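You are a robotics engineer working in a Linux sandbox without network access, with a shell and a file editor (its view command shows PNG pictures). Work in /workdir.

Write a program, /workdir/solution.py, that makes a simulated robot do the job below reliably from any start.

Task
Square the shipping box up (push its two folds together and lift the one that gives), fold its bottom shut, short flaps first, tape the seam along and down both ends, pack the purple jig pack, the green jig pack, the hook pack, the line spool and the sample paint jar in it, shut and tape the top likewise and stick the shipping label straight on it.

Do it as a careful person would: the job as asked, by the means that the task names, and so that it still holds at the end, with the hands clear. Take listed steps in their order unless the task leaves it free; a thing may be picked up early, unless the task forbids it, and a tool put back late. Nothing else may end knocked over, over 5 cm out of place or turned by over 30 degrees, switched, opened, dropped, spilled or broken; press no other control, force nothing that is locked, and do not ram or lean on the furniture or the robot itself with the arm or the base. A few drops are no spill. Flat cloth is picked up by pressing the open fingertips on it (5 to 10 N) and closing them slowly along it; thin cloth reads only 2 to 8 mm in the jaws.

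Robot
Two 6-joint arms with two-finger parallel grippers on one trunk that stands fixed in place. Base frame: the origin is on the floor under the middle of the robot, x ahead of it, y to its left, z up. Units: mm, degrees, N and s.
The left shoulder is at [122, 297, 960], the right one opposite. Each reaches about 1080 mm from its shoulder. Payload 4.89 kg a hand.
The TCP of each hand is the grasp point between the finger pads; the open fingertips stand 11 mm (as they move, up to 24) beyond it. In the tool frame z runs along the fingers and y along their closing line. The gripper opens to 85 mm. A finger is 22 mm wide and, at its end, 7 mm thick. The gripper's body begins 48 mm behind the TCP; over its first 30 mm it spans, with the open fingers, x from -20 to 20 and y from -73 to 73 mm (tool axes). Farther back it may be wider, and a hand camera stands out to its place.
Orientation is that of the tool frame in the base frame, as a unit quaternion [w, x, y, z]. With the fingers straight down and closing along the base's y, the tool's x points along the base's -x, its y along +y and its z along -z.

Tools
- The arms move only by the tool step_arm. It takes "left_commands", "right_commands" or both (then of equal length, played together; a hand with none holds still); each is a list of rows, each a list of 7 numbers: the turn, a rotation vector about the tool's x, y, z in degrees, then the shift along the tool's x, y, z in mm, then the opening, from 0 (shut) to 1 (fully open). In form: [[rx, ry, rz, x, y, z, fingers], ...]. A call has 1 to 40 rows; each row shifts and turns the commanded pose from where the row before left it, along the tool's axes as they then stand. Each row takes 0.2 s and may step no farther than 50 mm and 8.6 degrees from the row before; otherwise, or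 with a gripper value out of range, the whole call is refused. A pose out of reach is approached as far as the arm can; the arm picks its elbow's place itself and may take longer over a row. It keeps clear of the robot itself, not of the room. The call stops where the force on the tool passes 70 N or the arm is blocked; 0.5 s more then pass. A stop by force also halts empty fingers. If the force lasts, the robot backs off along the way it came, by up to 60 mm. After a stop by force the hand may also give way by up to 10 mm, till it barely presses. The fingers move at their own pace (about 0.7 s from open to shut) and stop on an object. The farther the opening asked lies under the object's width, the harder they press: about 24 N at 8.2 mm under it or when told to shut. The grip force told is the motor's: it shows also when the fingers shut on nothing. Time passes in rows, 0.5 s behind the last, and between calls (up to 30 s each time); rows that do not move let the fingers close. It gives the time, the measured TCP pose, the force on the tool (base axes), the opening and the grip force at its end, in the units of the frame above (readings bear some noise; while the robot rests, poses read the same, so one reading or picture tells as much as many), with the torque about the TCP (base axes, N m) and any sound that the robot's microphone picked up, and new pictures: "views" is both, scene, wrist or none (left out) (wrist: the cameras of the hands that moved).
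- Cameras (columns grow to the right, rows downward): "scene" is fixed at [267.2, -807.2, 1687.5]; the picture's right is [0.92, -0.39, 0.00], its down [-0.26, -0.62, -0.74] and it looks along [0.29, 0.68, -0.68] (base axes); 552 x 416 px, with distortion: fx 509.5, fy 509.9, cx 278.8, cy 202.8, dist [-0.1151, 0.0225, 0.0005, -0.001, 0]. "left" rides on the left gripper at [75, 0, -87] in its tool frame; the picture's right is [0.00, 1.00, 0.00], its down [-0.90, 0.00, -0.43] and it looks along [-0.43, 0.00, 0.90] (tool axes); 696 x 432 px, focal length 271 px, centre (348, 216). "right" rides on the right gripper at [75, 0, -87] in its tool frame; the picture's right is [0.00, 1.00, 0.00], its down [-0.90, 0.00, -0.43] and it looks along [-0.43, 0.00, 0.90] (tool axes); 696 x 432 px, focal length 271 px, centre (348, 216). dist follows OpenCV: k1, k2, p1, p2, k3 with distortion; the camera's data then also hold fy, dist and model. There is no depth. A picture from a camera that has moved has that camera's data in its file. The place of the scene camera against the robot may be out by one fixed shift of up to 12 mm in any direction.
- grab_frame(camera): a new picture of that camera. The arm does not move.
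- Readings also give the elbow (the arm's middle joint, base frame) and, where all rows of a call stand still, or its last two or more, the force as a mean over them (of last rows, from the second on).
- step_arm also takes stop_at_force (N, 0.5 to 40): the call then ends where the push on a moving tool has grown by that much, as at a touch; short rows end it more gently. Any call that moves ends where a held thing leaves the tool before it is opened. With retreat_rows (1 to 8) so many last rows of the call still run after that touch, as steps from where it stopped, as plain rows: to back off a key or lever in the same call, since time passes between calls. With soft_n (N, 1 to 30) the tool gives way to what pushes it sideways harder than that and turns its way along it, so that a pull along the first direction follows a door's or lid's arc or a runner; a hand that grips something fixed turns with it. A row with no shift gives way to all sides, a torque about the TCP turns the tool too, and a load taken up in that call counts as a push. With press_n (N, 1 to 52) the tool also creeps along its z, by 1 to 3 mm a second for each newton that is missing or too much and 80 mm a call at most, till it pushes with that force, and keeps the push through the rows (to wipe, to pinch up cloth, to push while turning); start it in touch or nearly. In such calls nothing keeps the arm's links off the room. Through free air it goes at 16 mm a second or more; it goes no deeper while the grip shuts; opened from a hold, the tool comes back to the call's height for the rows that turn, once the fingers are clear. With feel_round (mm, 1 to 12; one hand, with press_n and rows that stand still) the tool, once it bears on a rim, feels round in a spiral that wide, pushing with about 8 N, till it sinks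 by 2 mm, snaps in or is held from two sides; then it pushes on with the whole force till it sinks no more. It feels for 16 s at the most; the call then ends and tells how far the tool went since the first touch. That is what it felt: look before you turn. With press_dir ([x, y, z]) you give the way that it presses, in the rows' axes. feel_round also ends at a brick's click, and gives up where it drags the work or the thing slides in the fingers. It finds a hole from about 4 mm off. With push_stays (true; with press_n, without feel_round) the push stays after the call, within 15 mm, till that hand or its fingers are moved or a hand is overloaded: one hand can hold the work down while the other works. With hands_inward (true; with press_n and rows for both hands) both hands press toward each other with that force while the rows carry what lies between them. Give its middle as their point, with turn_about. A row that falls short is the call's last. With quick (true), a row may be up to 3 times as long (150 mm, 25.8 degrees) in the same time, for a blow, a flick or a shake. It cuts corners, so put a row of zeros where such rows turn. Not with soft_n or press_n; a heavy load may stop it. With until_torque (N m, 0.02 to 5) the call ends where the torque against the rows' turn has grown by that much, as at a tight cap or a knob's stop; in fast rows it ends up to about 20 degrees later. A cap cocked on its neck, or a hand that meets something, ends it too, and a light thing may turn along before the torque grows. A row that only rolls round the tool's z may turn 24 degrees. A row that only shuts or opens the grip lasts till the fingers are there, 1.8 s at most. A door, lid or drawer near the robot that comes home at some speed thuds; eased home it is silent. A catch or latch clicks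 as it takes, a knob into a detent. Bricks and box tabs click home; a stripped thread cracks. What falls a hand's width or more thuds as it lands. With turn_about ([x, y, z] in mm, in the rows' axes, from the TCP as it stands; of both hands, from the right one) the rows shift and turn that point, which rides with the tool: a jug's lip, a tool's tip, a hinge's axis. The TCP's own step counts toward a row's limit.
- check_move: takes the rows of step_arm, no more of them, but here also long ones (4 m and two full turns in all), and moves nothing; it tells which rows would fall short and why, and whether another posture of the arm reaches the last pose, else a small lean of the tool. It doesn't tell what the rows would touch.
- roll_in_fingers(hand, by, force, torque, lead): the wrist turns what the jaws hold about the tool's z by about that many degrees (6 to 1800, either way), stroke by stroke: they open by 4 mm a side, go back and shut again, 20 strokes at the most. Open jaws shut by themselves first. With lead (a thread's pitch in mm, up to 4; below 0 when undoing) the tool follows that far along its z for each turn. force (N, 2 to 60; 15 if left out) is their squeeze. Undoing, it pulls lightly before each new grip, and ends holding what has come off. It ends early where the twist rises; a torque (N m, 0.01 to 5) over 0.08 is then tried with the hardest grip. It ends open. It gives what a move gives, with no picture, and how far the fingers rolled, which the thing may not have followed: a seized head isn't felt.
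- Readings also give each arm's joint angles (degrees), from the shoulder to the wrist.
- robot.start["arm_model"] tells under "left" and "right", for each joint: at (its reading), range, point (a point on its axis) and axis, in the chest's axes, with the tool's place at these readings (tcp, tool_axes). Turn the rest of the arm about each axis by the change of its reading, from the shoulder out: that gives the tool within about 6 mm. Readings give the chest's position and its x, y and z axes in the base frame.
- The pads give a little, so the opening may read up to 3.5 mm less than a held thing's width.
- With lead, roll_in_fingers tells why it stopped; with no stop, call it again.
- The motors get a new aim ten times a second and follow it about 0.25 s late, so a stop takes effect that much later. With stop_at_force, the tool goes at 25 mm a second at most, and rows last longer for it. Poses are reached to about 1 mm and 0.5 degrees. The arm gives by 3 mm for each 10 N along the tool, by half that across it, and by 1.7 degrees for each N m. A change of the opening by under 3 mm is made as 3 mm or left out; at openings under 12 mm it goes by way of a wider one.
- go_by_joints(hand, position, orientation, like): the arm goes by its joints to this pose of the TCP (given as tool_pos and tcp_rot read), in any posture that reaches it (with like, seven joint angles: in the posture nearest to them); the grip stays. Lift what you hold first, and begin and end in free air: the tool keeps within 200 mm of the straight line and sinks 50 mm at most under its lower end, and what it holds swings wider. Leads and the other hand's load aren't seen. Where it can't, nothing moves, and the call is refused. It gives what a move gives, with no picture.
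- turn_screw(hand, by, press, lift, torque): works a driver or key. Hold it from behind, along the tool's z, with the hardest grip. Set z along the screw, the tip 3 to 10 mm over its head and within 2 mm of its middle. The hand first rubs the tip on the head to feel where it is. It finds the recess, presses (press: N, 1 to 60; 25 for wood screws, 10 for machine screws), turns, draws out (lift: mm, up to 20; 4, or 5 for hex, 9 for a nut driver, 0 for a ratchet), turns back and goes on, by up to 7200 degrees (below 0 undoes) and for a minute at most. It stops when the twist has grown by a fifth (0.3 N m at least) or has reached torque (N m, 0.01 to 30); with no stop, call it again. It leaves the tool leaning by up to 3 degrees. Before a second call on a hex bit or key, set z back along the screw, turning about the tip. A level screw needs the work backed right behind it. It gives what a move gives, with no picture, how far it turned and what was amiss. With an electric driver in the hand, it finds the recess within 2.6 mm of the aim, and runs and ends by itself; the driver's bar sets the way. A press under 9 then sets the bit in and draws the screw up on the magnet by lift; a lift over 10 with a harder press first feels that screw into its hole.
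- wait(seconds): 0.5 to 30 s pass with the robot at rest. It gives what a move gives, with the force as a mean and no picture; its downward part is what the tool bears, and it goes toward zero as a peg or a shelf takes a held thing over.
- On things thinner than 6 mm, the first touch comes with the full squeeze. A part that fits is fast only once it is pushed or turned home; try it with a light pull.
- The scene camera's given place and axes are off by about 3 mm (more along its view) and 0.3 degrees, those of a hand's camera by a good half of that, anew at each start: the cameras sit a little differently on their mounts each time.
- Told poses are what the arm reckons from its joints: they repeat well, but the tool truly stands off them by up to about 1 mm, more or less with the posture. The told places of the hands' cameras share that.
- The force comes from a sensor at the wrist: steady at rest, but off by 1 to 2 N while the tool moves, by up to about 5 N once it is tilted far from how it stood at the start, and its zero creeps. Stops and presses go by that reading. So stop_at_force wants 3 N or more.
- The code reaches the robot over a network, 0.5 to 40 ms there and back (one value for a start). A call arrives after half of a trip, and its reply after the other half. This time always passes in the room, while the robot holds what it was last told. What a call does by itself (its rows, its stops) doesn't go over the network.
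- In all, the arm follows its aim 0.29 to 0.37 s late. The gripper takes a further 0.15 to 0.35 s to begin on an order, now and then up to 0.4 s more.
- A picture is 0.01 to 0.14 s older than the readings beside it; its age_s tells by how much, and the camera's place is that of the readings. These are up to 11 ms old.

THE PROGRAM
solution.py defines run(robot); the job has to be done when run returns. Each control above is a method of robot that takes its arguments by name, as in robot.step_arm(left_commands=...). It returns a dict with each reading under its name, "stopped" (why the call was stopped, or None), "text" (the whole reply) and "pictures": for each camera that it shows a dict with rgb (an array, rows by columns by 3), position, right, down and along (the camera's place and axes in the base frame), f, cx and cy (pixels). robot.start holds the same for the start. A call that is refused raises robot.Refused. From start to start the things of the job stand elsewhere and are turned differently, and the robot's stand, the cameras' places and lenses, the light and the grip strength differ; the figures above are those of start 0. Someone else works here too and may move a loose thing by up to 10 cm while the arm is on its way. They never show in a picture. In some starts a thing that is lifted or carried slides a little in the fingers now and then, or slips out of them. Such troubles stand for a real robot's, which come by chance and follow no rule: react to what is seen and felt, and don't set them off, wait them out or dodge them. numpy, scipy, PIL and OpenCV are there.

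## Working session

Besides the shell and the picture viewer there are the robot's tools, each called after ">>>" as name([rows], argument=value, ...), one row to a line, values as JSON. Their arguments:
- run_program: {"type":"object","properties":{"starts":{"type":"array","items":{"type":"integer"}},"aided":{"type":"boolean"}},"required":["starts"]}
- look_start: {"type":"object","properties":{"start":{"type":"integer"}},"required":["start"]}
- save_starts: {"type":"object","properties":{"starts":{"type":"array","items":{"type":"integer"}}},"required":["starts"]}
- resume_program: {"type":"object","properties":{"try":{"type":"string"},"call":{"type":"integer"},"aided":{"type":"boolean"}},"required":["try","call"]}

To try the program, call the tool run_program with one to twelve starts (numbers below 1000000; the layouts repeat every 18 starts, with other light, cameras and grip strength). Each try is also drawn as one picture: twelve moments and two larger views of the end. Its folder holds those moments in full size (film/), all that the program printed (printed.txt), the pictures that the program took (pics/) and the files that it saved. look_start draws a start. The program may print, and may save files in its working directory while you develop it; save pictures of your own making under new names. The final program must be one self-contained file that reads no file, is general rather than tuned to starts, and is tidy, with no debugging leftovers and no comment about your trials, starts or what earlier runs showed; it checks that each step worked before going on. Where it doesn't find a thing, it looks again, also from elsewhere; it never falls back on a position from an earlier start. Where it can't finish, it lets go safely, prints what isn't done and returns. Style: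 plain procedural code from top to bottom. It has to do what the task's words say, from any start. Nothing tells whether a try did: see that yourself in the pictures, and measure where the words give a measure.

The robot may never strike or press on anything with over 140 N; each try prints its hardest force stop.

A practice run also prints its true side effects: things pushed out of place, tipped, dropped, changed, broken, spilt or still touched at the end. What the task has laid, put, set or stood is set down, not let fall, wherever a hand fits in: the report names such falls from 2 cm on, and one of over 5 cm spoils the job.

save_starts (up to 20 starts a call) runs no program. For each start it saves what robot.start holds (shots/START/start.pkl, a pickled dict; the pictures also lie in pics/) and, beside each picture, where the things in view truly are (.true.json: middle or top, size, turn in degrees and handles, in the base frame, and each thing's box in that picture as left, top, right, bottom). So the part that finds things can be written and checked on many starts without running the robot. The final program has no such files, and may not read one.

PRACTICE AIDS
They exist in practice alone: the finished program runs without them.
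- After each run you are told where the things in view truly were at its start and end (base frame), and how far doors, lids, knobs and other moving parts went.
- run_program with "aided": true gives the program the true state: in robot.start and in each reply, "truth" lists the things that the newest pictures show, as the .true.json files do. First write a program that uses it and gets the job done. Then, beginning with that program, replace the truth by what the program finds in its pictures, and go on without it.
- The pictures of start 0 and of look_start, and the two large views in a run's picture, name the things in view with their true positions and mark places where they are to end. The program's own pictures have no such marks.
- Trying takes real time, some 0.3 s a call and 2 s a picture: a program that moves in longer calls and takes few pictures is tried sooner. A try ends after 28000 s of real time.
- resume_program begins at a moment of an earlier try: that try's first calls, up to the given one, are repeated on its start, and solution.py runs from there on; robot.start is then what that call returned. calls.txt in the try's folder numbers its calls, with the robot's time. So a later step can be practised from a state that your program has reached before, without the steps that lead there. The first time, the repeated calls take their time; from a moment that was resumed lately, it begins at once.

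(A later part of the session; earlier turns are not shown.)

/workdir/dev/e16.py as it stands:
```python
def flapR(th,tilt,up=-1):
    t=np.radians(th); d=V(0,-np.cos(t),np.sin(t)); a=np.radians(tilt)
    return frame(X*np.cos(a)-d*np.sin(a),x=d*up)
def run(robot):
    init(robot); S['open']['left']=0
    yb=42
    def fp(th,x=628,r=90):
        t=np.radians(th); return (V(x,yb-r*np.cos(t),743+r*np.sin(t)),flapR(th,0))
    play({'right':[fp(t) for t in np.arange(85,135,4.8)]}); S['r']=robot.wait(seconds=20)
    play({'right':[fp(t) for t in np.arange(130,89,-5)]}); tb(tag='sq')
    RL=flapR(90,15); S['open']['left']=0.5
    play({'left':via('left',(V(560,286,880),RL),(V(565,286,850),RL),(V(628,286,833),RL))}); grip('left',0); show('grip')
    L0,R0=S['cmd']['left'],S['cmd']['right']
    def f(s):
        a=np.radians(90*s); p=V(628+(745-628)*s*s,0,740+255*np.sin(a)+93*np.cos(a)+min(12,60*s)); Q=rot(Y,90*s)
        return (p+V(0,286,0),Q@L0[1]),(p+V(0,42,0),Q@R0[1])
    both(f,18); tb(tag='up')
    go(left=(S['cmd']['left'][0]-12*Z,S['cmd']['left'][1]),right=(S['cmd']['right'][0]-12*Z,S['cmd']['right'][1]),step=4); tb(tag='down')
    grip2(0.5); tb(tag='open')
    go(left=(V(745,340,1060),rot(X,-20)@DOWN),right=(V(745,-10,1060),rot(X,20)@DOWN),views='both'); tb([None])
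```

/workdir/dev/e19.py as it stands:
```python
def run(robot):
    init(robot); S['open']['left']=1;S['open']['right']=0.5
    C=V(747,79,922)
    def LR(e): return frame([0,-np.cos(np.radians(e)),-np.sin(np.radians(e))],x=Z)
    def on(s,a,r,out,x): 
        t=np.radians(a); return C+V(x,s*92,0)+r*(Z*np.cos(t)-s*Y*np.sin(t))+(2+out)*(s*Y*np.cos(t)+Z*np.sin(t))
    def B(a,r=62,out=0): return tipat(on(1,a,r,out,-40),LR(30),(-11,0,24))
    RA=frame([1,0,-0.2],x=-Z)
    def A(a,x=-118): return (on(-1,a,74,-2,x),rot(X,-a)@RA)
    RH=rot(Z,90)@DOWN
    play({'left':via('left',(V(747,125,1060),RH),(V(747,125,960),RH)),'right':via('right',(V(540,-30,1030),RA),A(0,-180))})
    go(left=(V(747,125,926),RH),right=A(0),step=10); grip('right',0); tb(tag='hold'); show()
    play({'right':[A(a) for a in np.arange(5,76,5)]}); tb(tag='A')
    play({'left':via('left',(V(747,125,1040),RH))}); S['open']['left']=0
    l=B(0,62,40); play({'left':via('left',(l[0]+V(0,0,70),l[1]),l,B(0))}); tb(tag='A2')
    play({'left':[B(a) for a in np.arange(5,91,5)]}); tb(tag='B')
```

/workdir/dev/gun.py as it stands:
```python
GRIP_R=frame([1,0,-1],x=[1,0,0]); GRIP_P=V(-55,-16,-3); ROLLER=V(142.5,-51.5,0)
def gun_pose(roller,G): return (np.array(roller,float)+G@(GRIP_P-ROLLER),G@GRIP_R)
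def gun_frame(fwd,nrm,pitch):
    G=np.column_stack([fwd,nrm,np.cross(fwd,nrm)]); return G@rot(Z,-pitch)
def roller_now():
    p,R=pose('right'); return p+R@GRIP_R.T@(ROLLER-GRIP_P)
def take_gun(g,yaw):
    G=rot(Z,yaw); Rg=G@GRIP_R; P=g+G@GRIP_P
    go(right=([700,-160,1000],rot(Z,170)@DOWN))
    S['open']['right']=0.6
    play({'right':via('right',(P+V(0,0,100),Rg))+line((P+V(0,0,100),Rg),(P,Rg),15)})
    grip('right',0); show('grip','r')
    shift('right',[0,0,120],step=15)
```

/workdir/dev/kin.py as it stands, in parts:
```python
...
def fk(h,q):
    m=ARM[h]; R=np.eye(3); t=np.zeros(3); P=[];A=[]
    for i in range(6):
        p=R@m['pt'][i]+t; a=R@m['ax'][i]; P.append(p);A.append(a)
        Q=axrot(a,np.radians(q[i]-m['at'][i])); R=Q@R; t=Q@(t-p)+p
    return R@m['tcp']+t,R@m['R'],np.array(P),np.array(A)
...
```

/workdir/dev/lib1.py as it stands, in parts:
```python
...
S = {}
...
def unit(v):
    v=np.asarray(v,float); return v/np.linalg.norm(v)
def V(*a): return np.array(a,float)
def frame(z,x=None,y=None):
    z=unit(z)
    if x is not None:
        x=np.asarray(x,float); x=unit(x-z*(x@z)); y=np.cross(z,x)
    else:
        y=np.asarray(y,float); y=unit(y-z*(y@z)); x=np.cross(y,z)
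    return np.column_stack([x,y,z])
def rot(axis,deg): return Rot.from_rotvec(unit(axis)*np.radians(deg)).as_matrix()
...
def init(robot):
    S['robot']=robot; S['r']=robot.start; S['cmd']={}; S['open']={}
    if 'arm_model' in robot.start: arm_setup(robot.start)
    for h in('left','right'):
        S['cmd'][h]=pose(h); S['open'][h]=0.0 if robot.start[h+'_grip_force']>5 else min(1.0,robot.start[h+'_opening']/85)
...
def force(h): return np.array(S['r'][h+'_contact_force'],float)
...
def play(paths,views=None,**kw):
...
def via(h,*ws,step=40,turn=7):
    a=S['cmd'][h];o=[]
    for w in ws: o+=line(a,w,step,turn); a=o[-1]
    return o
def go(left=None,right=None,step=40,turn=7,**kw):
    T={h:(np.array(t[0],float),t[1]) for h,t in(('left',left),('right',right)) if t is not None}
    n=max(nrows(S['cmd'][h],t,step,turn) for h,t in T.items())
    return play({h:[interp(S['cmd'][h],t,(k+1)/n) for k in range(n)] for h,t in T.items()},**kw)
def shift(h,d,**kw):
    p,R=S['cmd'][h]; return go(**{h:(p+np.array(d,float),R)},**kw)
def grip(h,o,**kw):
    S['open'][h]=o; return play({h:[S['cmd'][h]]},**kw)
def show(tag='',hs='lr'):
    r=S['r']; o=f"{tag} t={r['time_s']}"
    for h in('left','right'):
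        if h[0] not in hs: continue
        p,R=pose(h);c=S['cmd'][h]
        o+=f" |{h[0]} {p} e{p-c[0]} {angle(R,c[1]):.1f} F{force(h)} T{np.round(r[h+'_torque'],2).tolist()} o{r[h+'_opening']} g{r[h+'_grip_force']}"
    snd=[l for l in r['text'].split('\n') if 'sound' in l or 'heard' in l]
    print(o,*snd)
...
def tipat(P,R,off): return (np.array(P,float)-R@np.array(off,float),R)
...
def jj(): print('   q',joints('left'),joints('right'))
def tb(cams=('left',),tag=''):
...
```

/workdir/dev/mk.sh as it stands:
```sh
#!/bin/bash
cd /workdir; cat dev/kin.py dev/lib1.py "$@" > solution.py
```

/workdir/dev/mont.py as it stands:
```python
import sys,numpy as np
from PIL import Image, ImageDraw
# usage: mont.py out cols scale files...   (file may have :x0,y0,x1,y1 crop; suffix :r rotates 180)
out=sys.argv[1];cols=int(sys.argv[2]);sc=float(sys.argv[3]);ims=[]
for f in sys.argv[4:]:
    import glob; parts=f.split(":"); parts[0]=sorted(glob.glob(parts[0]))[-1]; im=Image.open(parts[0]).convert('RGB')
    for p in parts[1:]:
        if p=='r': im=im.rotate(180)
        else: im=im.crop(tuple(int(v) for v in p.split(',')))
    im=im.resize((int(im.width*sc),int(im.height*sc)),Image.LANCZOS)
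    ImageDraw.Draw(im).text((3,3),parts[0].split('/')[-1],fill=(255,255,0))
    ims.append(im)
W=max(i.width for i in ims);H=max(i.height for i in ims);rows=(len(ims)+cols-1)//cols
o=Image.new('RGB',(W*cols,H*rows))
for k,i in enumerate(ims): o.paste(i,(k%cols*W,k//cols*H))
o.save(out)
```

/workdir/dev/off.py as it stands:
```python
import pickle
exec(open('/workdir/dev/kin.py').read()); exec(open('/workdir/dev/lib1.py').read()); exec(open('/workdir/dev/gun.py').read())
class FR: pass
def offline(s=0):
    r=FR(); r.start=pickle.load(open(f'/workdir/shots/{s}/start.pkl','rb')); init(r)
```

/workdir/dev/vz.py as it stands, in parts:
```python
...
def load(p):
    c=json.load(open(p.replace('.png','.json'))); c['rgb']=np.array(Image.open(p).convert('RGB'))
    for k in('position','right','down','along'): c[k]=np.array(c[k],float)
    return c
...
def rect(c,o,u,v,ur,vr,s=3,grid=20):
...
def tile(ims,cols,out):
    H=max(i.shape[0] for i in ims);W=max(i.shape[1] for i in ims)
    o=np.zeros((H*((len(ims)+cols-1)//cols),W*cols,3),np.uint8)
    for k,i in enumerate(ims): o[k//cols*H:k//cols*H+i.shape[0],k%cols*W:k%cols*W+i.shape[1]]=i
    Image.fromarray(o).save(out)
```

>>> resume_program(try="023_start0", call=60, aided=true)

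```text
start 0: the program ran to its end; ended at 147 s after 11 calls; force stops 0; side effects: wo carton back bottom is still touched; wo carton front bottom is still touched; picture: runs/026_start0/film.png
truly, at the start (base frame, mm): shipping box middle [774.0, 290.0, 742.0], turned -90.0 degrees; jig pack middle [697.0, 589.0, 754.0], turned 168.0 degrees; shipping box inside top [734.0, 290.0, 833.0], turned -90.0 degrees; jig pack middle [698.0, 499.0, 754.0], turned -4.0 degrees; hook pack middle [681.0, -78.0, 752.0], turned -58.0 degrees; line spool middle [656.0, -291.0, 752.0], turned 163.0 degrees; sample paint jar middle [837.0, 708.0, 767.0], turned 7.0 degrees; shipping label middle [909.0, 542.0, 815.0], turned -121.0 degrees; shipping box left bottom flap middle [687.0, 320.0, 749.0], turned to 0.0 degrees (shut 90.0, open 0.0); shipping box front bottom flap middle [683.0, 290.0, 742.0], turned to 0.0 degrees (shut 90.0, open 0.0); shipping box back bottom flap middle [683.0, 110.0, 752.0], turned to 0.0 degrees (shut 90.0, open 0.0); shipping box right bottom flap middle [687.0, 80.0, 745.0], turned to -0.0 degrees (shut 90.0, open 0.0); shipping box left wall middle [774.0, 320.0, 749.0], turned to 2.0 degrees (shut 90.0, open 0.0); label feeder middle [924.0, 533.0, 777.0], turned -121.0 degrees; shipping box right wall middle [774.0, 80.0, 745.0], turned to 2.0 degrees (shut 90.0, open 0.0); shipping box back wall middle [774.0, 110.0, 752.0], turned to 178.0 degrees (shut 90.0, open 0.0)
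truly, at the end (base frame, mm): shipping box middle [747.0, 168.0, 876.0], turned 179.0 degrees; jig pack middle [697.0, 589.0, 754.0], turned 168.0 degrees; shipping box inside top [746.0, 76.0, 916.0], turned 179.0 degrees; jig pack middle [698.0, 499.0, 754.0], turned -4.0 degrees; hook pack middle [681.0, -78.0, 752.0], turned -58.0 degrees; line spool middle [656.0, -291.0, 752.0], turned 163.0 degrees; sample paint jar middle [837.0, 708.0, 767.0], turned 7.0 degrees; shipping label middle [909.0, 542.0, 815.0], turned -121.0 degrees; shipping box front bottom flap middle [747.0, 122.0, 924.0], turned to 87.4 degrees (shut 90.0, open 0.0); shipping box right bottom flap middle [672.0, 79.0, 918.0], turned to 89.7 degrees (shut 90.0, open 0.0); shipping box right wall middle [626.0, 78.0, 876.0], turned to 91.3 degrees (shut 90.0, open 0.0); shipping box back bottom flap middle [749.0, 28.0, 934.0], turned to 74.8 degrees (shut 90.0, open 0.0); shipping box left bottom flap middle [824.0, 74.0, 919.0], turned to 89.5 degrees (shut 90.0, open 0.0); shipping box back wall middle [748.0, -16.0, 876.0], turned to 88.7 degrees (shut 90.0, open 0.0); shipping box right top flap middle [626.0, 79.0, 789.0], turned to -0.0 degrees (shut 90.0, open 0.0); shipping box back top flap middle [748.0, -15.0, 785.0], turned to 0.6 degrees (shut 90.0, open 0.0)
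truly, parts that move: shipping box left bottom flap turns from 90 (shut) to 0 (open) degrees: 0 at the start, 0 to 91.7 on the way, 89.5 at the end; shipping box front bottom flap turns from 90 (shut) to 0 (open) degrees: 0 at the start, -0.5 to 87.4 on the way, 87.4 at the end; shipping box back bottom flap turns from 90 (shut) to 0 (open) degrees: 0 at the start, 0 to 74.8 on the way, 74.8 at the end; shipping box right bottom flap turns from 90 (shut) to 0 (open) degrees: -0 at the start, -0 to 91.5 on the way, 89.7 at the end; shipping box left wall turns from 90 (shut) to 0 (open) degrees: 2 at the start, 2 to 90.7 on the way, 90.7 at the end; shipping box right wall turns from 90 (shut) to 0 (open) degrees: 2 at the start, 2 to 91.3 on the way, 91.3 at the end; shipping box back wall turns from 90 (shut) to 0 (open) degrees: 178 at the start, 88.7 to 178 on the way, 88.7 at the end; shipping box front top flap turns from 90 (shut) to 0 (open) degrees: 1.2 at the start, 1.1 to 2.4 on the way, 2.4 at the end
hold t=134.8 lF[-1, 0, 7] rF[0, 1, 0] box[746, 171, 876]y-180t90 th:90 lB:92 rB:91
 t=134.8 |l [747.1 124.2 928.7] e[ 0.1 -0.8  2.7] 0.6 F[-0.7 -0.2  7.1] T[0.21, -0.1, 0.01] o85.1 g0.0 |r [629.  -13.4 995.8] e[ 0.  -0.4 -0.2] 0.4 F[ 0.4  1.3 -0.4] T[0.01, -0.09, -0.16] o3.5 g20.2
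A t=138.5 lF[0, -1, 7] rF[2, 0, 2] box[746, 172, 876]y-180t90 bB:75 th:91 fT:2 lB:92 rB:92
A2 t=142.9 lF[1, 2, -1] rF[1, 0, 2] box[746, 171, 876]y-180t90 bB:75 th:91 fB:6 lB:89 rB:89
B t=147.2 lF[2, 1, 4] rF[2, 0, 2] box[747, 168, 876]y179t90 bB:75 th:91 fB:87 fT:2 lB:90 rB:90
```

```bash
cd /workdir; tail -1 runs/026_start0/calls.txt; cat > dev/e20.py <<'E'
def run(robot):
    init(robot); S['open']['left']=0;S['open']['right']=0
    def LR(e): return frame([0,-np.cos(np.radians(e)),-np.sin(np.radians(e))],x=Z)
    def T(y,z,x=707): return tipat([x,y,z],LR(30),(-11,0,24))
    play({'left':via('left',T(98,957),T(60,957),T(60,950),step=8)}); tb(tag='over')
    grip('right',0.12); shift('right',[-70,0,10],step=10); tb(tag='out')
    go(left=T(62,924),step=5); tb(tag='press',cams=['right']); show('','l')
    take_gun(V(933,-153,769),-5); show('gun','r')
    go(right=gun_pose([880,-60,960],gun_frame(X,Z,50)),step=25,views='both'); tb([None]); jj()
E
dev/mk.sh dev/gun.py dev/e20.py
```

```text
71 147.2 s grab_frame
```

>>> resume_program(try="026_start0", call=71, aided=true)

```text
start 0: the program ran to its end; ended at 172 s after 12 calls; force stops 0; side effects: wo carton back bottom is still touched; wo carton front bottom is still touched; wo gun is still touched; picture: runs/027_start0/film.png
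truly, at the start (base frame, mm): shipping box middle [774.0, 290.0, 742.0], turned -90.0 degrees; jig pack middle [697.0, 589.0, 754.0], turned 168.0 degrees; shipping box inside top [734.0, 290.0, 833.0], turned -90.0 degrees; jig pack middle [698.0, 499.0, 754.0], turned -4.0 degrees; hook pack middle [681.0, -78.0, 752.0], turned -58.0 degrees; line spool middle [656.0, -291.0, 752.0], turned 163.0 degrees; sample paint jar middle [837.0, 708.0, 767.0], turned 7.0 degrees; shipping label middle [909.0, 542.0, 815.0], turned -121.0 degrees; shipping box left bottom flap middle [687.0, 320.0, 749.0], turned to 0.0 degrees (shut 90.0, open 0.0); shipping box front bottom flap middle [683.0, 290.0, 742.0], turned to 0.0 degrees (shut 90.0, open 0.0); shipping box back bottom flap middle [683.0, 110.0, 752.0], turned to 0.0 degrees (shut 90.0, open 0.0); shipping box right bottom flap middle [687.0, 80.0, 745.0], turned to -0.0 degrees (shut 90.0, open 0.0); shipping box left wall middle [774.0, 320.0, 749.0], turned to 2.0 degrees (shut 90.0, open 0.0); label feeder middle [924.0, 533.0, 777.0], turned -121.0 degrees; shipping box right wall middle [774.0, 80.0, 745.0], turned to 2.0 degrees (shut 90.0, open 0.0); shipping box back wall middle [774.0, 110.0, 752.0], turned to 178.0 degrees (shut 90.0, open 0.0)
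truly, at the end (base frame, mm): shipping box middle [747.0, 181.0, 876.0], turned 180.0 degrees; jig pack middle [697.0, 589.0, 754.0], turned 168.0 degrees; shipping box inside top [747.0, 89.0, 916.0], turned 180.0 degrees; jig pack middle [698.0, 499.0, 754.0], turned -4.0 degrees; hook pack middle [681.0, -78.0, 752.0], turned -58.0 degrees; line spool middle [656.0, -291.0, 752.0], turned 163.0 degrees; sample paint jar middle [837.0, 708.0, 767.0], turned 7.0 degrees; shipping label middle [909.0, 542.0, 815.0], turned -121.0 degrees; shipping box right bottom flap middle [670.0, 89.0, 918.0], turned to 89.7 degrees (shut 90.0, open 0.0); shipping box back bottom flap middle [746.0, 43.0, 922.0], turned to 89.8 degrees (shut 90.0, open 0.0); shipping box front bottom flap middle [747.0, 136.0, 931.0], turned to 77.9 degrees (shut 90.0, open 0.0); red tape gun middle [828.0, -60.0, 1101.0], turned 0.0 degrees; shipping box right wall middle [624.0, 89.0, 876.0], turned to 89.6 degrees (shut 90.0, open 0.0); shipping box back wall middle [745.0, -3.0, 876.0], turned to 90.4 degrees (shut 90.0, open 0.0); shipping box left bottom flap middle [822.0, 89.0, 918.0], turned to 89.7 degrees (shut 90.0, open 0.0); shipping box left wall middle [868.0, 89.0, 876.0], turned to 89.6 degrees (shut 90.0, open 0.0)
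truly, parts that move: shipping box left bottom flap turns from 90 (shut) to 0 (open) degrees: 0 at the start, 0 to 91.7 on the way, 89.7 at the end; shipping box front bottom flap turns from 90 (shut) to 0 (open) degrees: 0 at the start, -0.5 to 87.4 on the way, 77.9 at the end; shipping box back bottom flap turns from 90 (shut) to 0 (open) degrees: 0 at the start, 0 to 89.8 on the way, 89.8 at the end; shipping box right bottom flap turns from 90 (shut) to 0 (open) degrees: -0 at the start, -0 to 91.5 on the way, 89.7 at the end; shipping box left wall turns from 90 (shut) to 0 (open) degrees: 2 at the start, 2 to 90.7 on the way, 89.6 at the end; shipping box right wall turns from 90 (shut) to 0 (open) degrees: 2 at the start, 2 to 91.3 on the way, 89.6 at the end; shipping box back wall turns from 90 (shut) to 0 (open) degrees: 178 at the start, 88.7 to 178 on the way, 90.4 at the end; shipping box front top flap turns from 90 (shut) to 0 (open) degrees: 1.2 at the start, 1.1 to 3 on the way, 2.8 at the end
over t=150.1 lF[1, -3, 2] rF[1, 3, 2] box[747, 170, 876]y179t90 bB:75 th:91 fB:61 fT:3 lB:89 rB:89
out t=153.6 lF[1, -1, 2] rF[2, 2, 0] box[747, 171, 876]y180t90 bB:72 th:90 fB:62 fT:3 lB:89 rB:89
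press t=155.5 lF[1, -3, 8] rF[2, 2, 0] box[747, 181, 876]y180t90 bB:89 bT:-2 th:90 fB:77 lB:90 rB:90
 t=155.5 |l [706.8  76.1 946.1] e[-0.2 -1.2  0.6] 0.1 F[ 1.2 -3.3  7.6] T[-0.06, 0.09, -0.2] o0.0 g14.5
grip t=165.7 |r [ 877.8 -162.9  765.7] e[ 1.   1.2 -0.3] 0.4 F[ 0.7 -0.1  1.4] T[0.02, 0.28, -0.18] o24.3 g23.0
gun t=168.1 |r [ 878.4 -162.3  885.3] e[ 1.6  1.8 -0.7] 0.4 F[ 0.9  0.7 -4.8] T[-0.1, 0.31, -0.13] o24.3 g23.1
 t=171.8 lF[0, -2, 5] rF[0, -1, -5] box[747, 181, 876]y180t90 bB:90 th:90 fB:78 lB:90 rB:90
   q [  0.1  34.4  94.1 128.6  30.1  90.2] [  5.4  26.7  85.  155.1  48.3 -85. ]
```

```bash
cd /workdir; tail -1 runs/027_start0/calls.txt
cat > dev/e21.py <<'E'
def snap(tag):
    r=S['r']; print(tag,'roller',roller_now().round(),'F',(force('right')-S['f0']).round(),'FL',force('left').round(),*[l for l in r['text'].split('\n') if not l.startswith(('left','right','chest','time'))])
def run(robot):
    init(robot); S['open']['left']=0;S['open']['right']=0
    shift('left',[0,18,-2.5],step=3); tb(tag='L')
    G=gun_frame(X,Z,50); y=89
    go(right=gun_pose([880,-60,990],G)); go(right=gun_pose([858,y,990],G)); go(right=gun_pose([858,y,965],G),step=10)
    S['f0']=force('right')
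    for z in (945,938,934,930):
        go(right=gun_pose([858,y,z],G),step=3); snap(z)
    tb(['left'])
    for x in (840,800,760):
        go(right=gun_pose([x,y,930],G),step=5); snap(x)
    T=tb(['left','right']); print([ (n,t) for n,t in T.items() if 'tape' in n])
E
dev/mk.sh dev/gun.py dev/e21.py
```

```text
83 171.8 s step_arm
```

>>> resume_program(try="027_start0", call=83, aided=true)

```text
start 0: the program ran to its end; ended at 189 s after 15 calls; force stops 0; side effects: wo carton back bottom is still touched; wo gun is still touched; picture: runs/028_start0/film.png
truly, at the start (base frame, mm): shipping box middle [774.0, 290.0, 742.0], turned -90.0 degrees; jig pack middle [697.0, 589.0, 754.0], turned 168.0 degrees; shipping box inside top [734.0, 290.0, 833.0], turned -90.0 degrees; jig pack middle [698.0, 499.0, 754.0], turned -4.0 degrees; hook pack middle [681.0, -78.0, 752.0], turned -58.0 degrees; line spool middle [656.0, -291.0, 752.0], turned 163.0 degrees; sample paint jar middle [837.0, 708.0, 767.0], turned 7.0 degrees; shipping label middle [909.0, 542.0, 815.0], turned -121.0 degrees; shipping box left bottom flap middle [687.0, 320.0, 749.0], turned to 0.0 degrees (shut 90.0, open 0.0); shipping box front bottom flap middle [683.0, 290.0, 742.0], turned to 0.0 degrees (shut 90.0, open 0.0); shipping box back bottom flap middle [683.0, 110.0, 752.0], turned to 0.0 degrees (shut 90.0, open 0.0); shipping box right bottom flap middle [687.0, 80.0, 745.0], turned to -0.0 degrees (shut 90.0, open 0.0); shipping box left wall middle [774.0, 320.0, 749.0], turned to 2.0 degrees (shut 90.0, open 0.0); label feeder middle [924.0, 533.0, 777.0], turned -121.0 degrees; shipping box right wall middle [774.0, 80.0, 745.0], turned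 to 2.0 degrees (shut 90.0, open 0.0); shipping box back wall middle [774.0, 110.0, 752.0], turned to 178.0 degrees (shut 90.0, open 0.0)
truly, at the end (base frame, mm): shipping box middle [746.0, 198.0, 872.0], turned -180.0 degrees; jig pack middle [697.0, 589.0, 754.0], turned 168.0 degrees; shipping box inside top [747.0, 107.0, 914.0], turned -180.0 degrees; jig pack middle [698.0, 499.0, 754.0], turned -4.0 degrees; hook pack middle [681.0, -78.0, 752.0], turned -58.0 degrees; line spool middle [656.0, -291.0, 752.0], turned 163.0 degrees; shipping box right bottom flap middle [670.0, 107.0, 916.0], turned to 90.0 degrees (shut 90.0, open 0.0); shipping box back bottom flap middle [746.0, 61.0, 921.0], turned to 90.3 degrees (shut 90.0, open 0.0); shipping box front bottom flap middle [747.0, 154.0, 926.0], turned to 81.6 degrees (shut 90.0, open 0.0); red tape gun middle [711.0, 86.0, 1077.0], turned -2.0 degrees; shipping box right wall middle [624.0, 106.0, 874.0], turned to 89.5 degrees (shut 90.0, open 0.0); shipping box back wall middle [746.0, 15.0, 876.0], turned to 90.5 degrees (shut 90.0, open 0.0); shipping box left bottom flap middle [822.0, 108.0, 916.0], turned to 90.0 degrees (shut 90.0, open 0.0); shipping box left wall middle [868.0, 107.0, 874.0], turned to 89.5 degrees (shut 90.0, open 0.0); shipping box right top flap middle [624.0, 104.0, 787.0], turned to 0.1 degrees (shut 90.0, open 0.0); shipping box back top flap middle [746.0, 11.0, 785.0], turned to -1.6 degrees (shut 90.0, open 0.0)
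truly, parts that move: shipping box left bottom flap turns from 90 (shut) to 0 (open) degrees: 0 at the start, 0 to 90 on the way, 90 at the end; shipping box front bottom flap turns from 90 (shut) to 0 (open) degrees: 0 at the start, 0 to 87.4 on the way, 81.6 at the end; shipping box back bottom flap turns from 90 (shut) to 0 (open) degrees: 0 at the start, 0 to 90.3 on the way, 90.3 at the end; shipping box right bottom flap turns from 90 (shut) to 0 (open) degrees: -0 at the start, -0 to 90 on the way, 90 at the end; shipping box left wall turns from 90 (shut) to 0 (open) degrees: 2 at the start, 2 to 89.7 on the way, 89.5 at the end; shipping box right wall turns from 90 (shut) to 0 (open) degrees: 2 at the start, 2 to 91.3 on the way, 89.5 at the end; shipping box back wall turns from 90 (shut) to 0 (open) degrees: 178 at the start, 88.7 to 178 on the way, 90.5 at the end; shipping box right top flap turns from 90 (shut) to 0 (open) degrees: -0 at the start, -0 to 0.1 on the way, 0.1 at the end
L t=173.8 lF[1, -5, 7] rF[0, -1, -5] box[747, 197, 872]y180t89 bB:90 th:90 fB:78 lB:90 rB:90
945 roller [857.  88. 945.] F [ 0. -1.  0.] FL [ 0. -4.  7.]
938 roller [857.  87. 940.] F [-2. -2.  3.] FL [ 1. -3.  6.]
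934 roller [857.  86. 935.] F [-1. -2.  3.] FL [ 1. -3.  6.]
930 roller [858.  87. 934.] F [-2. -2.  6.] FL [ 2. -3.  6.]
 t=183.0 lF[2, -3, 6] rF[-2, -3, 1] box[746, 198, 872]y-180t89 bB:90 th:90 fB:84 lB:90 rB:90
840 roller [842.  87. 933.] F [ 1. -2.  4.] FL [ 1. -3.  6.]
800 roller [802.  87. 933.] F [ 1. -2.  3.] FL [ 1. -3.  6.]
760 roller [765.  87. 934.] F [ 4. -2.  2.] FL [-1. -2.  7.]
 t=189.1 lF[-1, -2, 7] rF[4, -3, -3] box[746, 198, 872]y-180t89 bB:90 th:90 fB:82 lB:90 rB:90
[('red tape gun', {'name': 'red tape gun', 'centre': [711.0, 86.0, 1077.0], 'size': [307.0, 125.0, 58.0], 'yaw': -2.0, 'tilt': 89, 'foot_top_z': [920.0, 1233.0], 'handles': [[636.0, 88.0, 1134.0]]})]
```

```bash
cd /workdir; f=runs/028_start0; ls $f/pics | tr '\n' ' '; python3 dev/mont.py /tmp/m.png 2 1 "$f/pics/*_left.png" "$f/pics/*_right.png" && echo ok
```

```text
112_right.json 112_right.png 112_scene.json 112_scene.png 114_left.json 114_left.png 123_left.json 123_left.png 127_left.json 127_left.png 128_right.json 128_right.png ok
```

View /tmp/m.png

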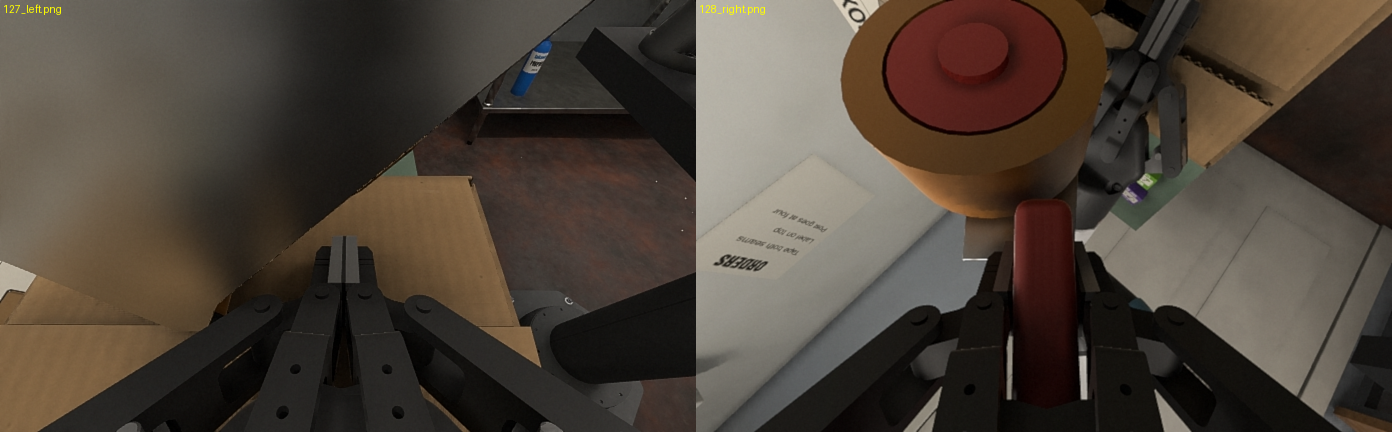

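```bash
cd /workdir; cat > dev/e21.py <<'E'
def snap(tag):
    r=S['r']; print(tag,'roller',roller_now().round(),'F',(force('right')-S['f0']).round(),'FL',force('left').round(),*[l for l in r['text'].split('\n') if not l.startswith(('left','right','chest','time'))])
def run(robot):
    init(robot); S['open']['left']=0;S['open']['right']=0
    shift('left',[0,0,-2.5],step=3)
    G=gun_frame(X,Z,60); y=90
    go(right=gun_pose([880,-60,990],G)); go(right=gun_pose([862,y,990],G)); go(right=gun_pose([862,y,965],G),step=10)
    S['f0']=force('right')
    for z in (938,930,924):
        go(right=gun_pose([862,y,z],G),step=3); snap(z)
    tb(['left'])
    for x in (840,810,780):
        go(right=gun_pose([x,y,924],G),step=5); snap(x)
    tb(['left'])
    for z in (945,970,1000):
        go(right=gun_pose([780,y,z],G),step=5); snap(z); tb(['left'])
    go(right=gun_pose([830,y-100,1000],G),step=10); snap('away')
    T=tb(['left','scene']); print([n for n,t in T.items() if 'tape' in n])
E
dev/mk.sh dev/gun.py dev/e21.py
```

```text
(no output)
```

>>> resume_program(try="027_start0", call=83, aided=true)

```text
start 0: the program ran to its end; ended at 195 s after 21 calls; force stops 0; side effects: wo carton back bottom is still touched; wo gun is still touched; picture: runs/029_start0/film.png
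truly, at the start (base frame, mm): shipping box middle [774.0, 290.0, 742.0], turned -90.0 degrees; jig pack middle [697.0, 589.0, 754.0], turned 168.0 degrees; shipping box inside top [734.0, 290.0, 833.0], turned -90.0 degrees; jig pack middle [698.0, 499.0, 754.0], turned -4.0 degrees; hook pack middle [681.0, -78.0, 752.0], turned -58.0 degrees; line spool middle [656.0, -291.0, 752.0], turned 163.0 degrees; sample paint jar middle [837.0, 708.0, 767.0], turned 7.0 degrees; shipping label middle [909.0, 542.0, 815.0], turned -121.0 degrees; shipping box left bottom flap middle [687.0, 320.0, 749.0], turned to 0.0 degrees (shut 90.0, open 0.0); shipping box front bottom flap middle [683.0, 290.0, 742.0], turned to 0.0 degrees (shut 90.0, open 0.0); shipping box back bottom flap middle [683.0, 110.0, 752.0], turned to 0.0 degrees (shut 90.0, open 0.0); shipping box right bottom flap middle [687.0, 80.0, 745.0], turned to -0.0 degrees (shut 90.0, open 0.0); shipping box left wall middle [774.0, 320.0, 749.0], turned to 2.0 degrees (shut 90.0, open 0.0); label feeder middle [924.0, 533.0, 777.0], turned -121.0 degrees; shipping box right wall middle [774.0, 80.0, 745.0], turned to 2.0 degrees (shut 90.0, open 0.0); shipping box back wall middle [774.0, 110.0, 752.0], turned to 178.0 degrees (shut 90.0, open 0.0)
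truly, at the end (base frame, mm): jig pack middle [697.0, 589.0, 754.0], turned 168.0 degrees; shipping box inside top [747.0, 89.0, 916.0], turned 180.0 degrees; jig pack middle [698.0, 499.0, 754.0], turned -4.0 degrees; hook pack middle [681.0, -78.0, 752.0], turned -58.0 degrees; line spool middle [656.0, -291.0, 752.0], turned 163.0 degrees; sample paint jar middle [837.0, 708.0, 767.0], turned 7.0 degrees; shipping label middle [909.0, 542.0, 815.0], turned -121.0 degrees; shipping box right bottom flap middle [670.0, 89.0, 918.0], turned to 90.0 degrees (shut 90.0, open 0.0); shipping box back bottom flap middle [746.0, 43.0, 922.0], turned to 90.3 degrees (shut 90.0, open 0.0); shipping box front bottom flap middle [747.0, 136.0, 921.0], turned to 90.2 degrees (shut 90.0, open 0.0); red tape gun middle [805.0, -11.0, 1153.0], turned -1.0 degrees; shipping box right wall middle [624.0, 89.0, 876.0], turned to 89.7 degrees (shut 90.0, open 0.0); shipping box back wall middle [746.0, -3.0, 876.0], turned to 90.3 degrees (shut 90.0, open 0.0); shipping box left bottom flap middle [822.0, 89.0, 918.0], turned to 90.0 degrees (shut 90.0, open 0.0); shipping box left wall middle [868.0, 89.0, 876.0], turned to 89.7 degrees (shut 90.0, open 0.0); shipping box right top flap middle [624.0, 89.0, 789.0], turned to -0.0 degrees (shut 90.0, open 0.0)
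truly, parts that move: shipping box left bottom flap turns from 90 (shut) to 0 (open) degrees: 0 at the start, 0 to 90 on the way, 90 at the end; shipping box front bottom flap turns from 90 (shut) to 0 (open) degrees: 0 at the start, 0 to 90.3 on the way, 90.2 at the end; shipping box back bottom flap turns from 90 (shut) to 0 (open) degrees: 0 at the start, 0 to 90.3 on the way, 90.3 at the end; shipping box right bottom flap turns from 90 (shut) to 0 (open) degrees: -0 at the start, -0 to 90 on the way, 90 at the end; shipping box left wall turns from 90 (shut) to 0 (open) degrees: 2 at the start, 2 to 89.7 on the way, 89.7 at the end; shipping box right wall turns from 90 (shut) to 0 (open) degrees: 2 at the start, 2 to 89.7 on the way, 89.7 at the end; shipping box back wall turns from 90 (shut) to 0 (open) degrees: 178 at the start, 90.3 to 178 on the way, 90.3 at the end; shipping box right top flap turns from 90 (shut) to 0 (open) degrees: -0 at the start, -0 to -0 on the way, -0 at the end
938 roller [862.  89. 940.] F [ 0. -1.  4.] FL [-2. -2. 10.]
930 roller [862.  90. 934.] F [0. 0. 8.] FL [-1. -2. 10.] heard: rip
924 roller [869.  90. 927.] F [ 4. -0.  4.] FL [-2. -2. 10.]
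 t=181.5 lF[-2, -2, 10] rF[4, -1, 0] box[747, 181, 876]y180t90 bB:90 th:90 fB:90 lB:90 rB:90
840 roller [844.  90. 931.] F [2. 0. 8.] FL [-1. -2. 10.]
810 roller [815.  90. 930.] F [2. 0. 9.] FL [-2. -2. 10.] heard: rip
780 roller [785.  90. 931.] F [ 3. -0.  8.] FL [-3. -2.  9.] heard: rip
 t=186.9 lF[-3, -2, 9] rF[3, -1, 4] box[747, 181, 876]y180t90 bB:90 th:90 fB:90 lB:90 rB:90
945 roller [778.  90. 947.] F [ 0.  0. -0.] FL [-1. -2.  9.]
 t=188.6 lF[-1, -2, 9] rF[0, -1, -5] box[747, 181, 876]y180t90 bB:90 th:90 fB:90 lB:90 rB:90
970 roller [778.  91. 971.] F [ 0.  0. -1.] FL [-0. -2.  9.]
 t=190.3 lF[0, -2, 9] rF[0, -1, -6] box[747, 181, 876]y180t90 bB:90 th:90 fB:90 lB:90 rB:90
1000 roller [ 778.   90. 1002.] F [ 0. -0. -0.] FL [-1. -2.  9.]
 t=192.2 lF[-1, -2, 9] rF[0, -1, -5] box[747, 181, 876]y180t90 bB:90 th:90 fB:90 lB:90 rB:90
away roller [ 829.  -10. 1002.] F [0. 0. 0.] FL [-0. -2.  9.] heard: snap
 t=195.3 lF[0, -2, 9] rF[0, -1, -5] box[747, 181, 876]y180t90 bB:90 th:90 fB:90 lB:90 rB:90
['red tape gun']
```

```bash
cd /workdir; f=runs/029_start0; L=($(ls $f/pics/*_left.png)); python3 dev/mont.py /tmp/m.png 2 0.8 ${L[0]} ${L[1]} ${L[3]} ${L[5]} && echo ok
```

```text
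ok
```

View /tmp/m.png

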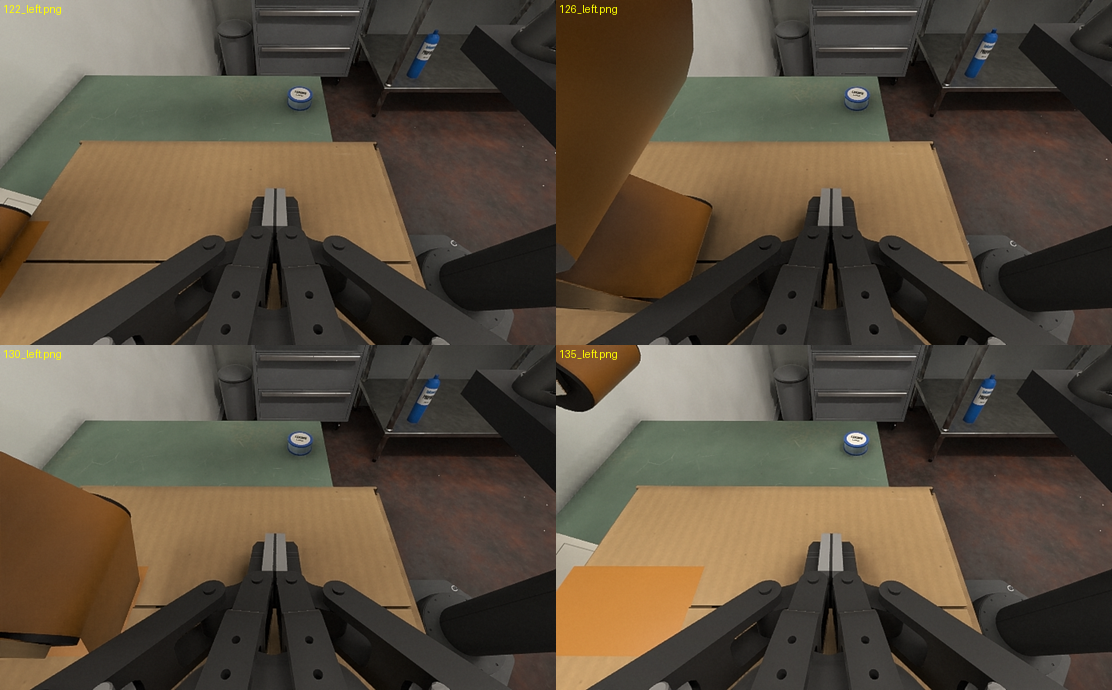

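```bash
cd /workdir
python3 - <<'E'
import sys; sys.path.insert(0,'dev')
from vz import *
ims=[]
for s in range(18):
    c=load(f'shots/{s}/pics/000_scene.png')
    im=rect(c,(0,0,765),(0,-1,0),(1,0,0),(-100,450),(580,1220),s=0.38,grid=100)
    cv2.putText(im,str(s),(5,235),0,0.6,(255,255,255),2); ims.append(im)
tile(ims,6,'/tmp/m.png')
E
```

```text
(no output)
```

View /tmp/m.png

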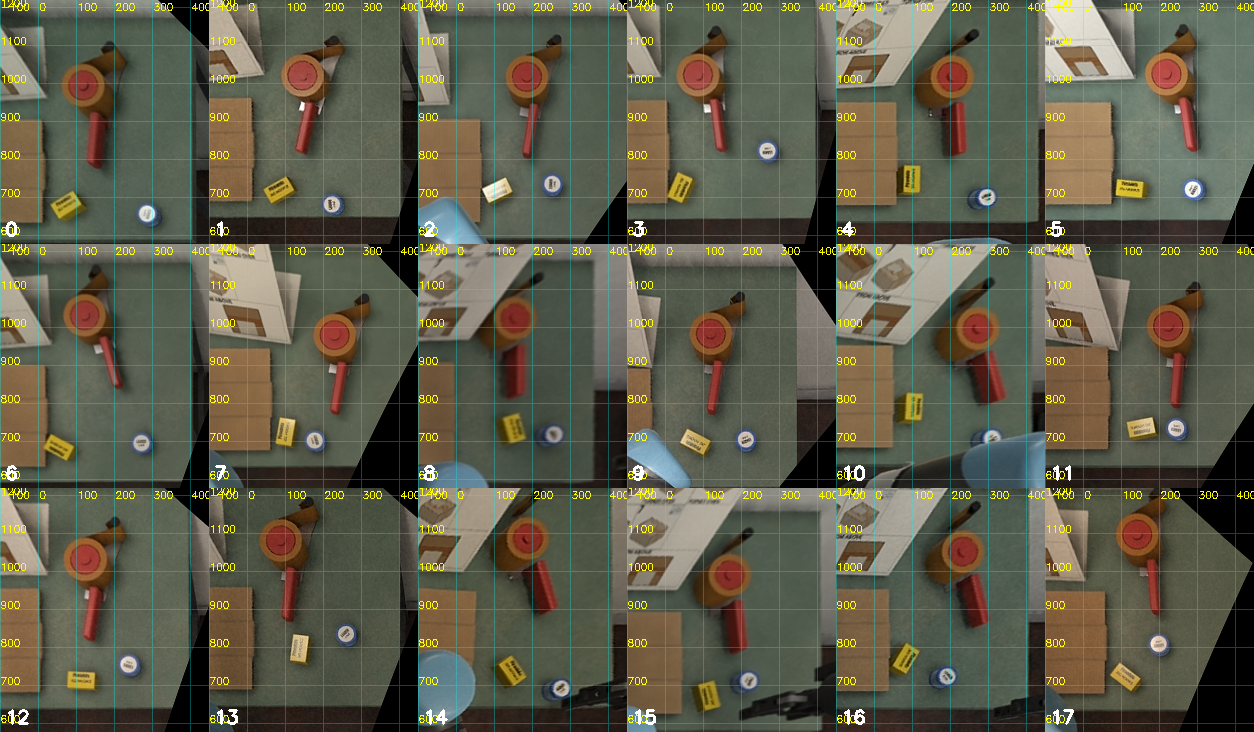

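```bash
cd /workdir; cat > dev/aik.py <<'E'
def aik(h,T,flip=1):
    """closed-form joints (deg) and link points; stretch = shoulder-to-wrist distance (max 817)"""
    s=1 if h=='right' else -1; B=V(60,-420*s,960); p,R=T; z=R[:,2]; W=p-242*z; d=W-B
    phi=np.arctan2(d[1],d[0])-np.arcsin(np.clip(s*134/np.hypot(d[0],d[1]),-1,1))
    r=V(np.cos(phi),np.sin(phi),0); l=V(-r[1],r[0],0); m=flip*unit(np.cross(z,l))
    w=W-100*m-B; a,b=w@r,w[2]; D=np.hypot(a,b); Dc=min(D,816.9)
    q3=np.pi-np.arccos(np.clip((425**2+392**2-Dc**2)/(2*425*392),-1,1))
    q2=np.arctan2(a,b)-np.arctan2(392*np.sin(q3),425+392*np.cos(q3))
    el=np.arctan2(m[2],m@r); q4=np.degrees(q2+q3+el); q4=(q4+76)%360-76
    q5=flip*np.degrees(np.arccos(np.clip(s*z@l,-1,1)))
    q6=s*np.degrees(np.arctan2(R[:,1]@m,-R[:,0]@m))
    E=B+425*(r*np.sin(q2)+Z*np.cos(q2)); W1=B+a*r+b*Z
    return dict(q=np.r_[s*np.degrees(phi),np.degrees(q2),np.degrees(q3),q4,q5,q6],D=D,W=W,W1=W1,W2=W-100*m,E=E,l=l*s,B=B,m=m)
E
cat >> dev/off.py <<'E'
exec(open('/workdir/dev/aik.py').read())
E
python3 - <<'E'
exec(open('/workdir/dev/off.py').read()); offline()
for h in('left','right'):
    for q in([10,30,80,150,50,-85],[-20,20,100,200,120,40]):
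        p,R,_,_=fk(h,np.array(q,float)); print(h,q,aik(h,(p,R))['q'])
def tape_poses(c,psi,top,pf=95,pn=35):
    n=rot(Z,psi)@X; C=V(c[0],c[1],top)
    return [gun_pose(C+n*135-50*Z,gun_frame(n,Z,pf)),gun_pose(C+n*135+5*Z,gun_frame(n,Z,pf-5)),gun_pose(C+11*Z,gun_frame(n,Z,65)),gun_pose(C-n*130+11*Z,gun_frame(n,Z,pn+10)),gun_pose(C-n*135-50*Z,gun_frame(n,Z,pn))]
for top in(926,836):
  for c in((740,80),(780,120),(740,160)):
    for psi in(0,-15,-30,-45,-60,-90):
        A=[aik('right',T) for T in tape_poses(c,psi,top)]
        print(top,c,psi,[int(a['D']) for a in A],'Wend',A[-1]['W'].round(),'q',A[0]['q'].round()[3:],A[-1]['q'].round())
E
```

```text
left [10, 30, 80, 150, 50, -85] [ 10.  30.  80. 150.  50. -85.]
left [-20, 20, 100, 200, 120, 40] [-20.  20. 100. 200. 120.  40.]
right [10, 30, 80, 150, 50, -85] [ 10.  30.  80. 150.  50. -85.]
right [-20, 20, 100, 200, 120, 40] [-20.  20. 100. 200. 120.  40.]
926 (740, 80) 0 [875, 865, 615, 422, 365] Wend [ 323.  -88. 1117.] q [ 81.  45. -72.] [ 33.  21. 127. 213.  74. -71.]
926 (740, 80) -15 [813, 808, 607, 482, 448] Wend [ 294.   25. 1117.] q [ 97.  48. -55.] [ 47.  28. 114. 208. 100. -59.]
926 (740, 80) -30 [749, 751, 616, 565, 552] Wend [ 295.  143. 1117.] q [126.  54. -40.] [ 55.  38.  95. 195. 121. -48.]
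926 (740, 80) -45 [687, 697, 638, 658, 659] Wend [ 327.  256. 1117.] q [143.  62. -25.] [ 58.  49.  72. 175. 136. -36.]
926 (740, 80) -60 [629, 648, 672, 752, 761] Wend [ 386.  357. 1117.] q [154.  72. -12.] [ 58.  63.  42. 146. 148. -19.]
926 (740, 80) -90 [547, 587, 760, 932, 956] Wend [ 572.  497. 1117.] q [163.  99.  16.] [ 53.  79.   2.  75. 156.  33.]
926 (780, 120) 0 [925, 914, 666, 477, 424] Wend [ 363.  -48. 1117.] q [ 84.  46. -70.] [ 35.  26. 118. 209.  75. -70.]
926 (780, 120) -15 [862, 857, 660, 536, 504] Wend [ 334.   65. 1117.] q [ 95.  49. -53.] [ 47.  34. 104. 203. 100. -59.]
926 (780, 120) -30 [799, 800, 669, 618, 605] Wend [ 335.  183. 1117.] q [116.  55. -37.] [ 54.  43.  84. 190. 120. -49.]
926 (780, 120) -45 [737, 746, 692, 711, 713] Wend [ 367.  296. 1117.] q [137.  63. -23.] [ 57.  56.  58. 169. 135. -37.]
926 (780, 120) -60 [679, 698, 725, 805, 815] Wend [ 426.  397. 1117.] q [150.  74. -10.] [ 57.  80.   7. 129. 147. -21.]
926 (780, 120) -90 [599, 637, 813, 985, 1010] Wend [ 612.  537. 1117.] q [159. 100.  17.] [ 53.  80.   2.  76. 156.  32.]
926 (740, 160) 0 [904, 895, 657, 482, 434] Wend [ 323.   -8. 1117.] q [ 86.  46. -66.] [ 41.  27. 116. 209.  82. -67.]
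926 (740, 160) -15 [842, 838, 655, 548, 521] Wend [ 294.  105. 1117.] q [ 98.  50. -49.] [ 53.  35. 101. 201. 105. -57.]
926 (740, 160) -30 [778, 781, 667, 634, 625] Wend [ 295.  223. 1117.] q [124.  57. -34.] [ 59.  46.  80. 186. 124. -46.]
926 (740, 160) -45 [717, 728, 693, 728, 732] Wend [ 327.  336. 1117.] q [142.  66. -20.] [ 61.  59.  53. 163. 139. -33.]
926 (740, 160) -60 [661, 682, 729, 821, 833] Wend [ 386.  437. 1117.] q [153.  77.  -7.] [ 61.  83.   2. 122. 149. -15.]
926 (740, 160) -90 [588, 629, 819, 1001, 1029] Wend [ 572.  577. 1117.] q [159. 104.  21.] [ 56.  79.   2.  69. 156.  39.]
836 (740, 80) 0 [852, 837, 582, 393, 360] Wend [ 323.  -88. 1027.] q [ 86.  45. -72.] [ 33.  35. 128. 228.  74. -71.]
836 (740, 80) -15 [790, 779, 576, 457, 444] Wend [ 294.   25. 1027.] q [113.  48. -55.] [ 47.  40. 114. 220. 100. -59.]
836 (740, 80) -30 [727, 722, 585, 543, 548] Wend [ 295.  143. 1027.] q [136.  54. -40.] [ 55.  47.  96. 205. 121. -48.]
836 (740, 80) -45 [664, 666, 609, 639, 655] Wend [ 327.  256. 1027.] q [153.  62. -25.] [ 58.  56.  73. 184. 136. -36.]
836 (740, 80) -60 [604, 616, 643, 733, 756] Wend [ 386.  357. 1027.] q [165.  72. -12.] [ 58.  69.  45. 154. 148. -19.]
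836 (740, 80) -90 [519, 551, 732, 911, 945] Wend [ 572.  497. 1027.] q [175.  99.  16.] [ 53.  84.   2.  80. 156.  33.]
836 (780, 120) 0 [903, 887, 636, 451, 419] Wend [ 363.  -48. 1027.] q [ 89.  46. -70.] [ 35.  38. 118. 222.  75. -70.]
836 (780, 120) -15 [841, 830, 631, 513, 500] Wend [ 334.   65. 1027.] q [101.  49. -53.] [ 47.  44. 105. 214. 100. -59.]
836 (780, 120) -30 [778, 773, 641, 598, 602] Wend [ 335.  183. 1027.] q [129.  55. -37.] [ 54.  52.  85. 199. 120. -49.]
836 (780, 120) -45 [715, 718, 664, 693, 709] Wend [ 367.  296. 1027.] q [148.  63. -23.] [ 57.  63.  60. 177. 135. -37.]
836 (780, 120) -60 [657, 668, 699, 787, 810] Wend [ 426.  397. 1027.] q [160.  74. -10.] [ 57.  83.  15. 139. 147. -21.]
836 (780, 120) -90 [574, 605, 787, 966, 999] Wend [ 612.  537. 1027.] q [170. 100.  17.] [ 53.  85.   2.  81. 156.  32.]
836 (740, 160) 0 [883, 868, 627, 457, 429] Wend [ 323.   -8. 1027.] q [ 92.  46. -66.] [ 41.  39. 117. 221.  82. -67.]
836 (740, 160) -15 [820, 810, 626, 526, 517] Wend [ 294.  105. 1027.] q [104.  50. -49.] [ 53.  45. 101. 211. 105. -57.]
836 (740, 160) -30 [757, 753, 639, 615, 622] Wend [ 295.  223. 1027.] q [135.  57. -34.] [ 59.  53.  81. 195. 124. -46.]
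836 (740, 160) -45 [695, 699, 666, 710, 728] Wend [ 327.  336. 1027.] q [152.  66. -20.] [ 61.  65.  54. 171. 139. -33.]
836 (740, 160) -60 [638, 651, 702, 804, 827] Wend [ 386.  437. 1027.] q [163.  77.  -7.] [ 61.  89.   2. 128. 149. -15.]
836 (740, 160) -90 [562, 595, 792, 981, 1018] Wend [ 572.  577. 1027.] q [170. 104.  21.] [ 56.  84.   2.  74. 156.  39.]
```

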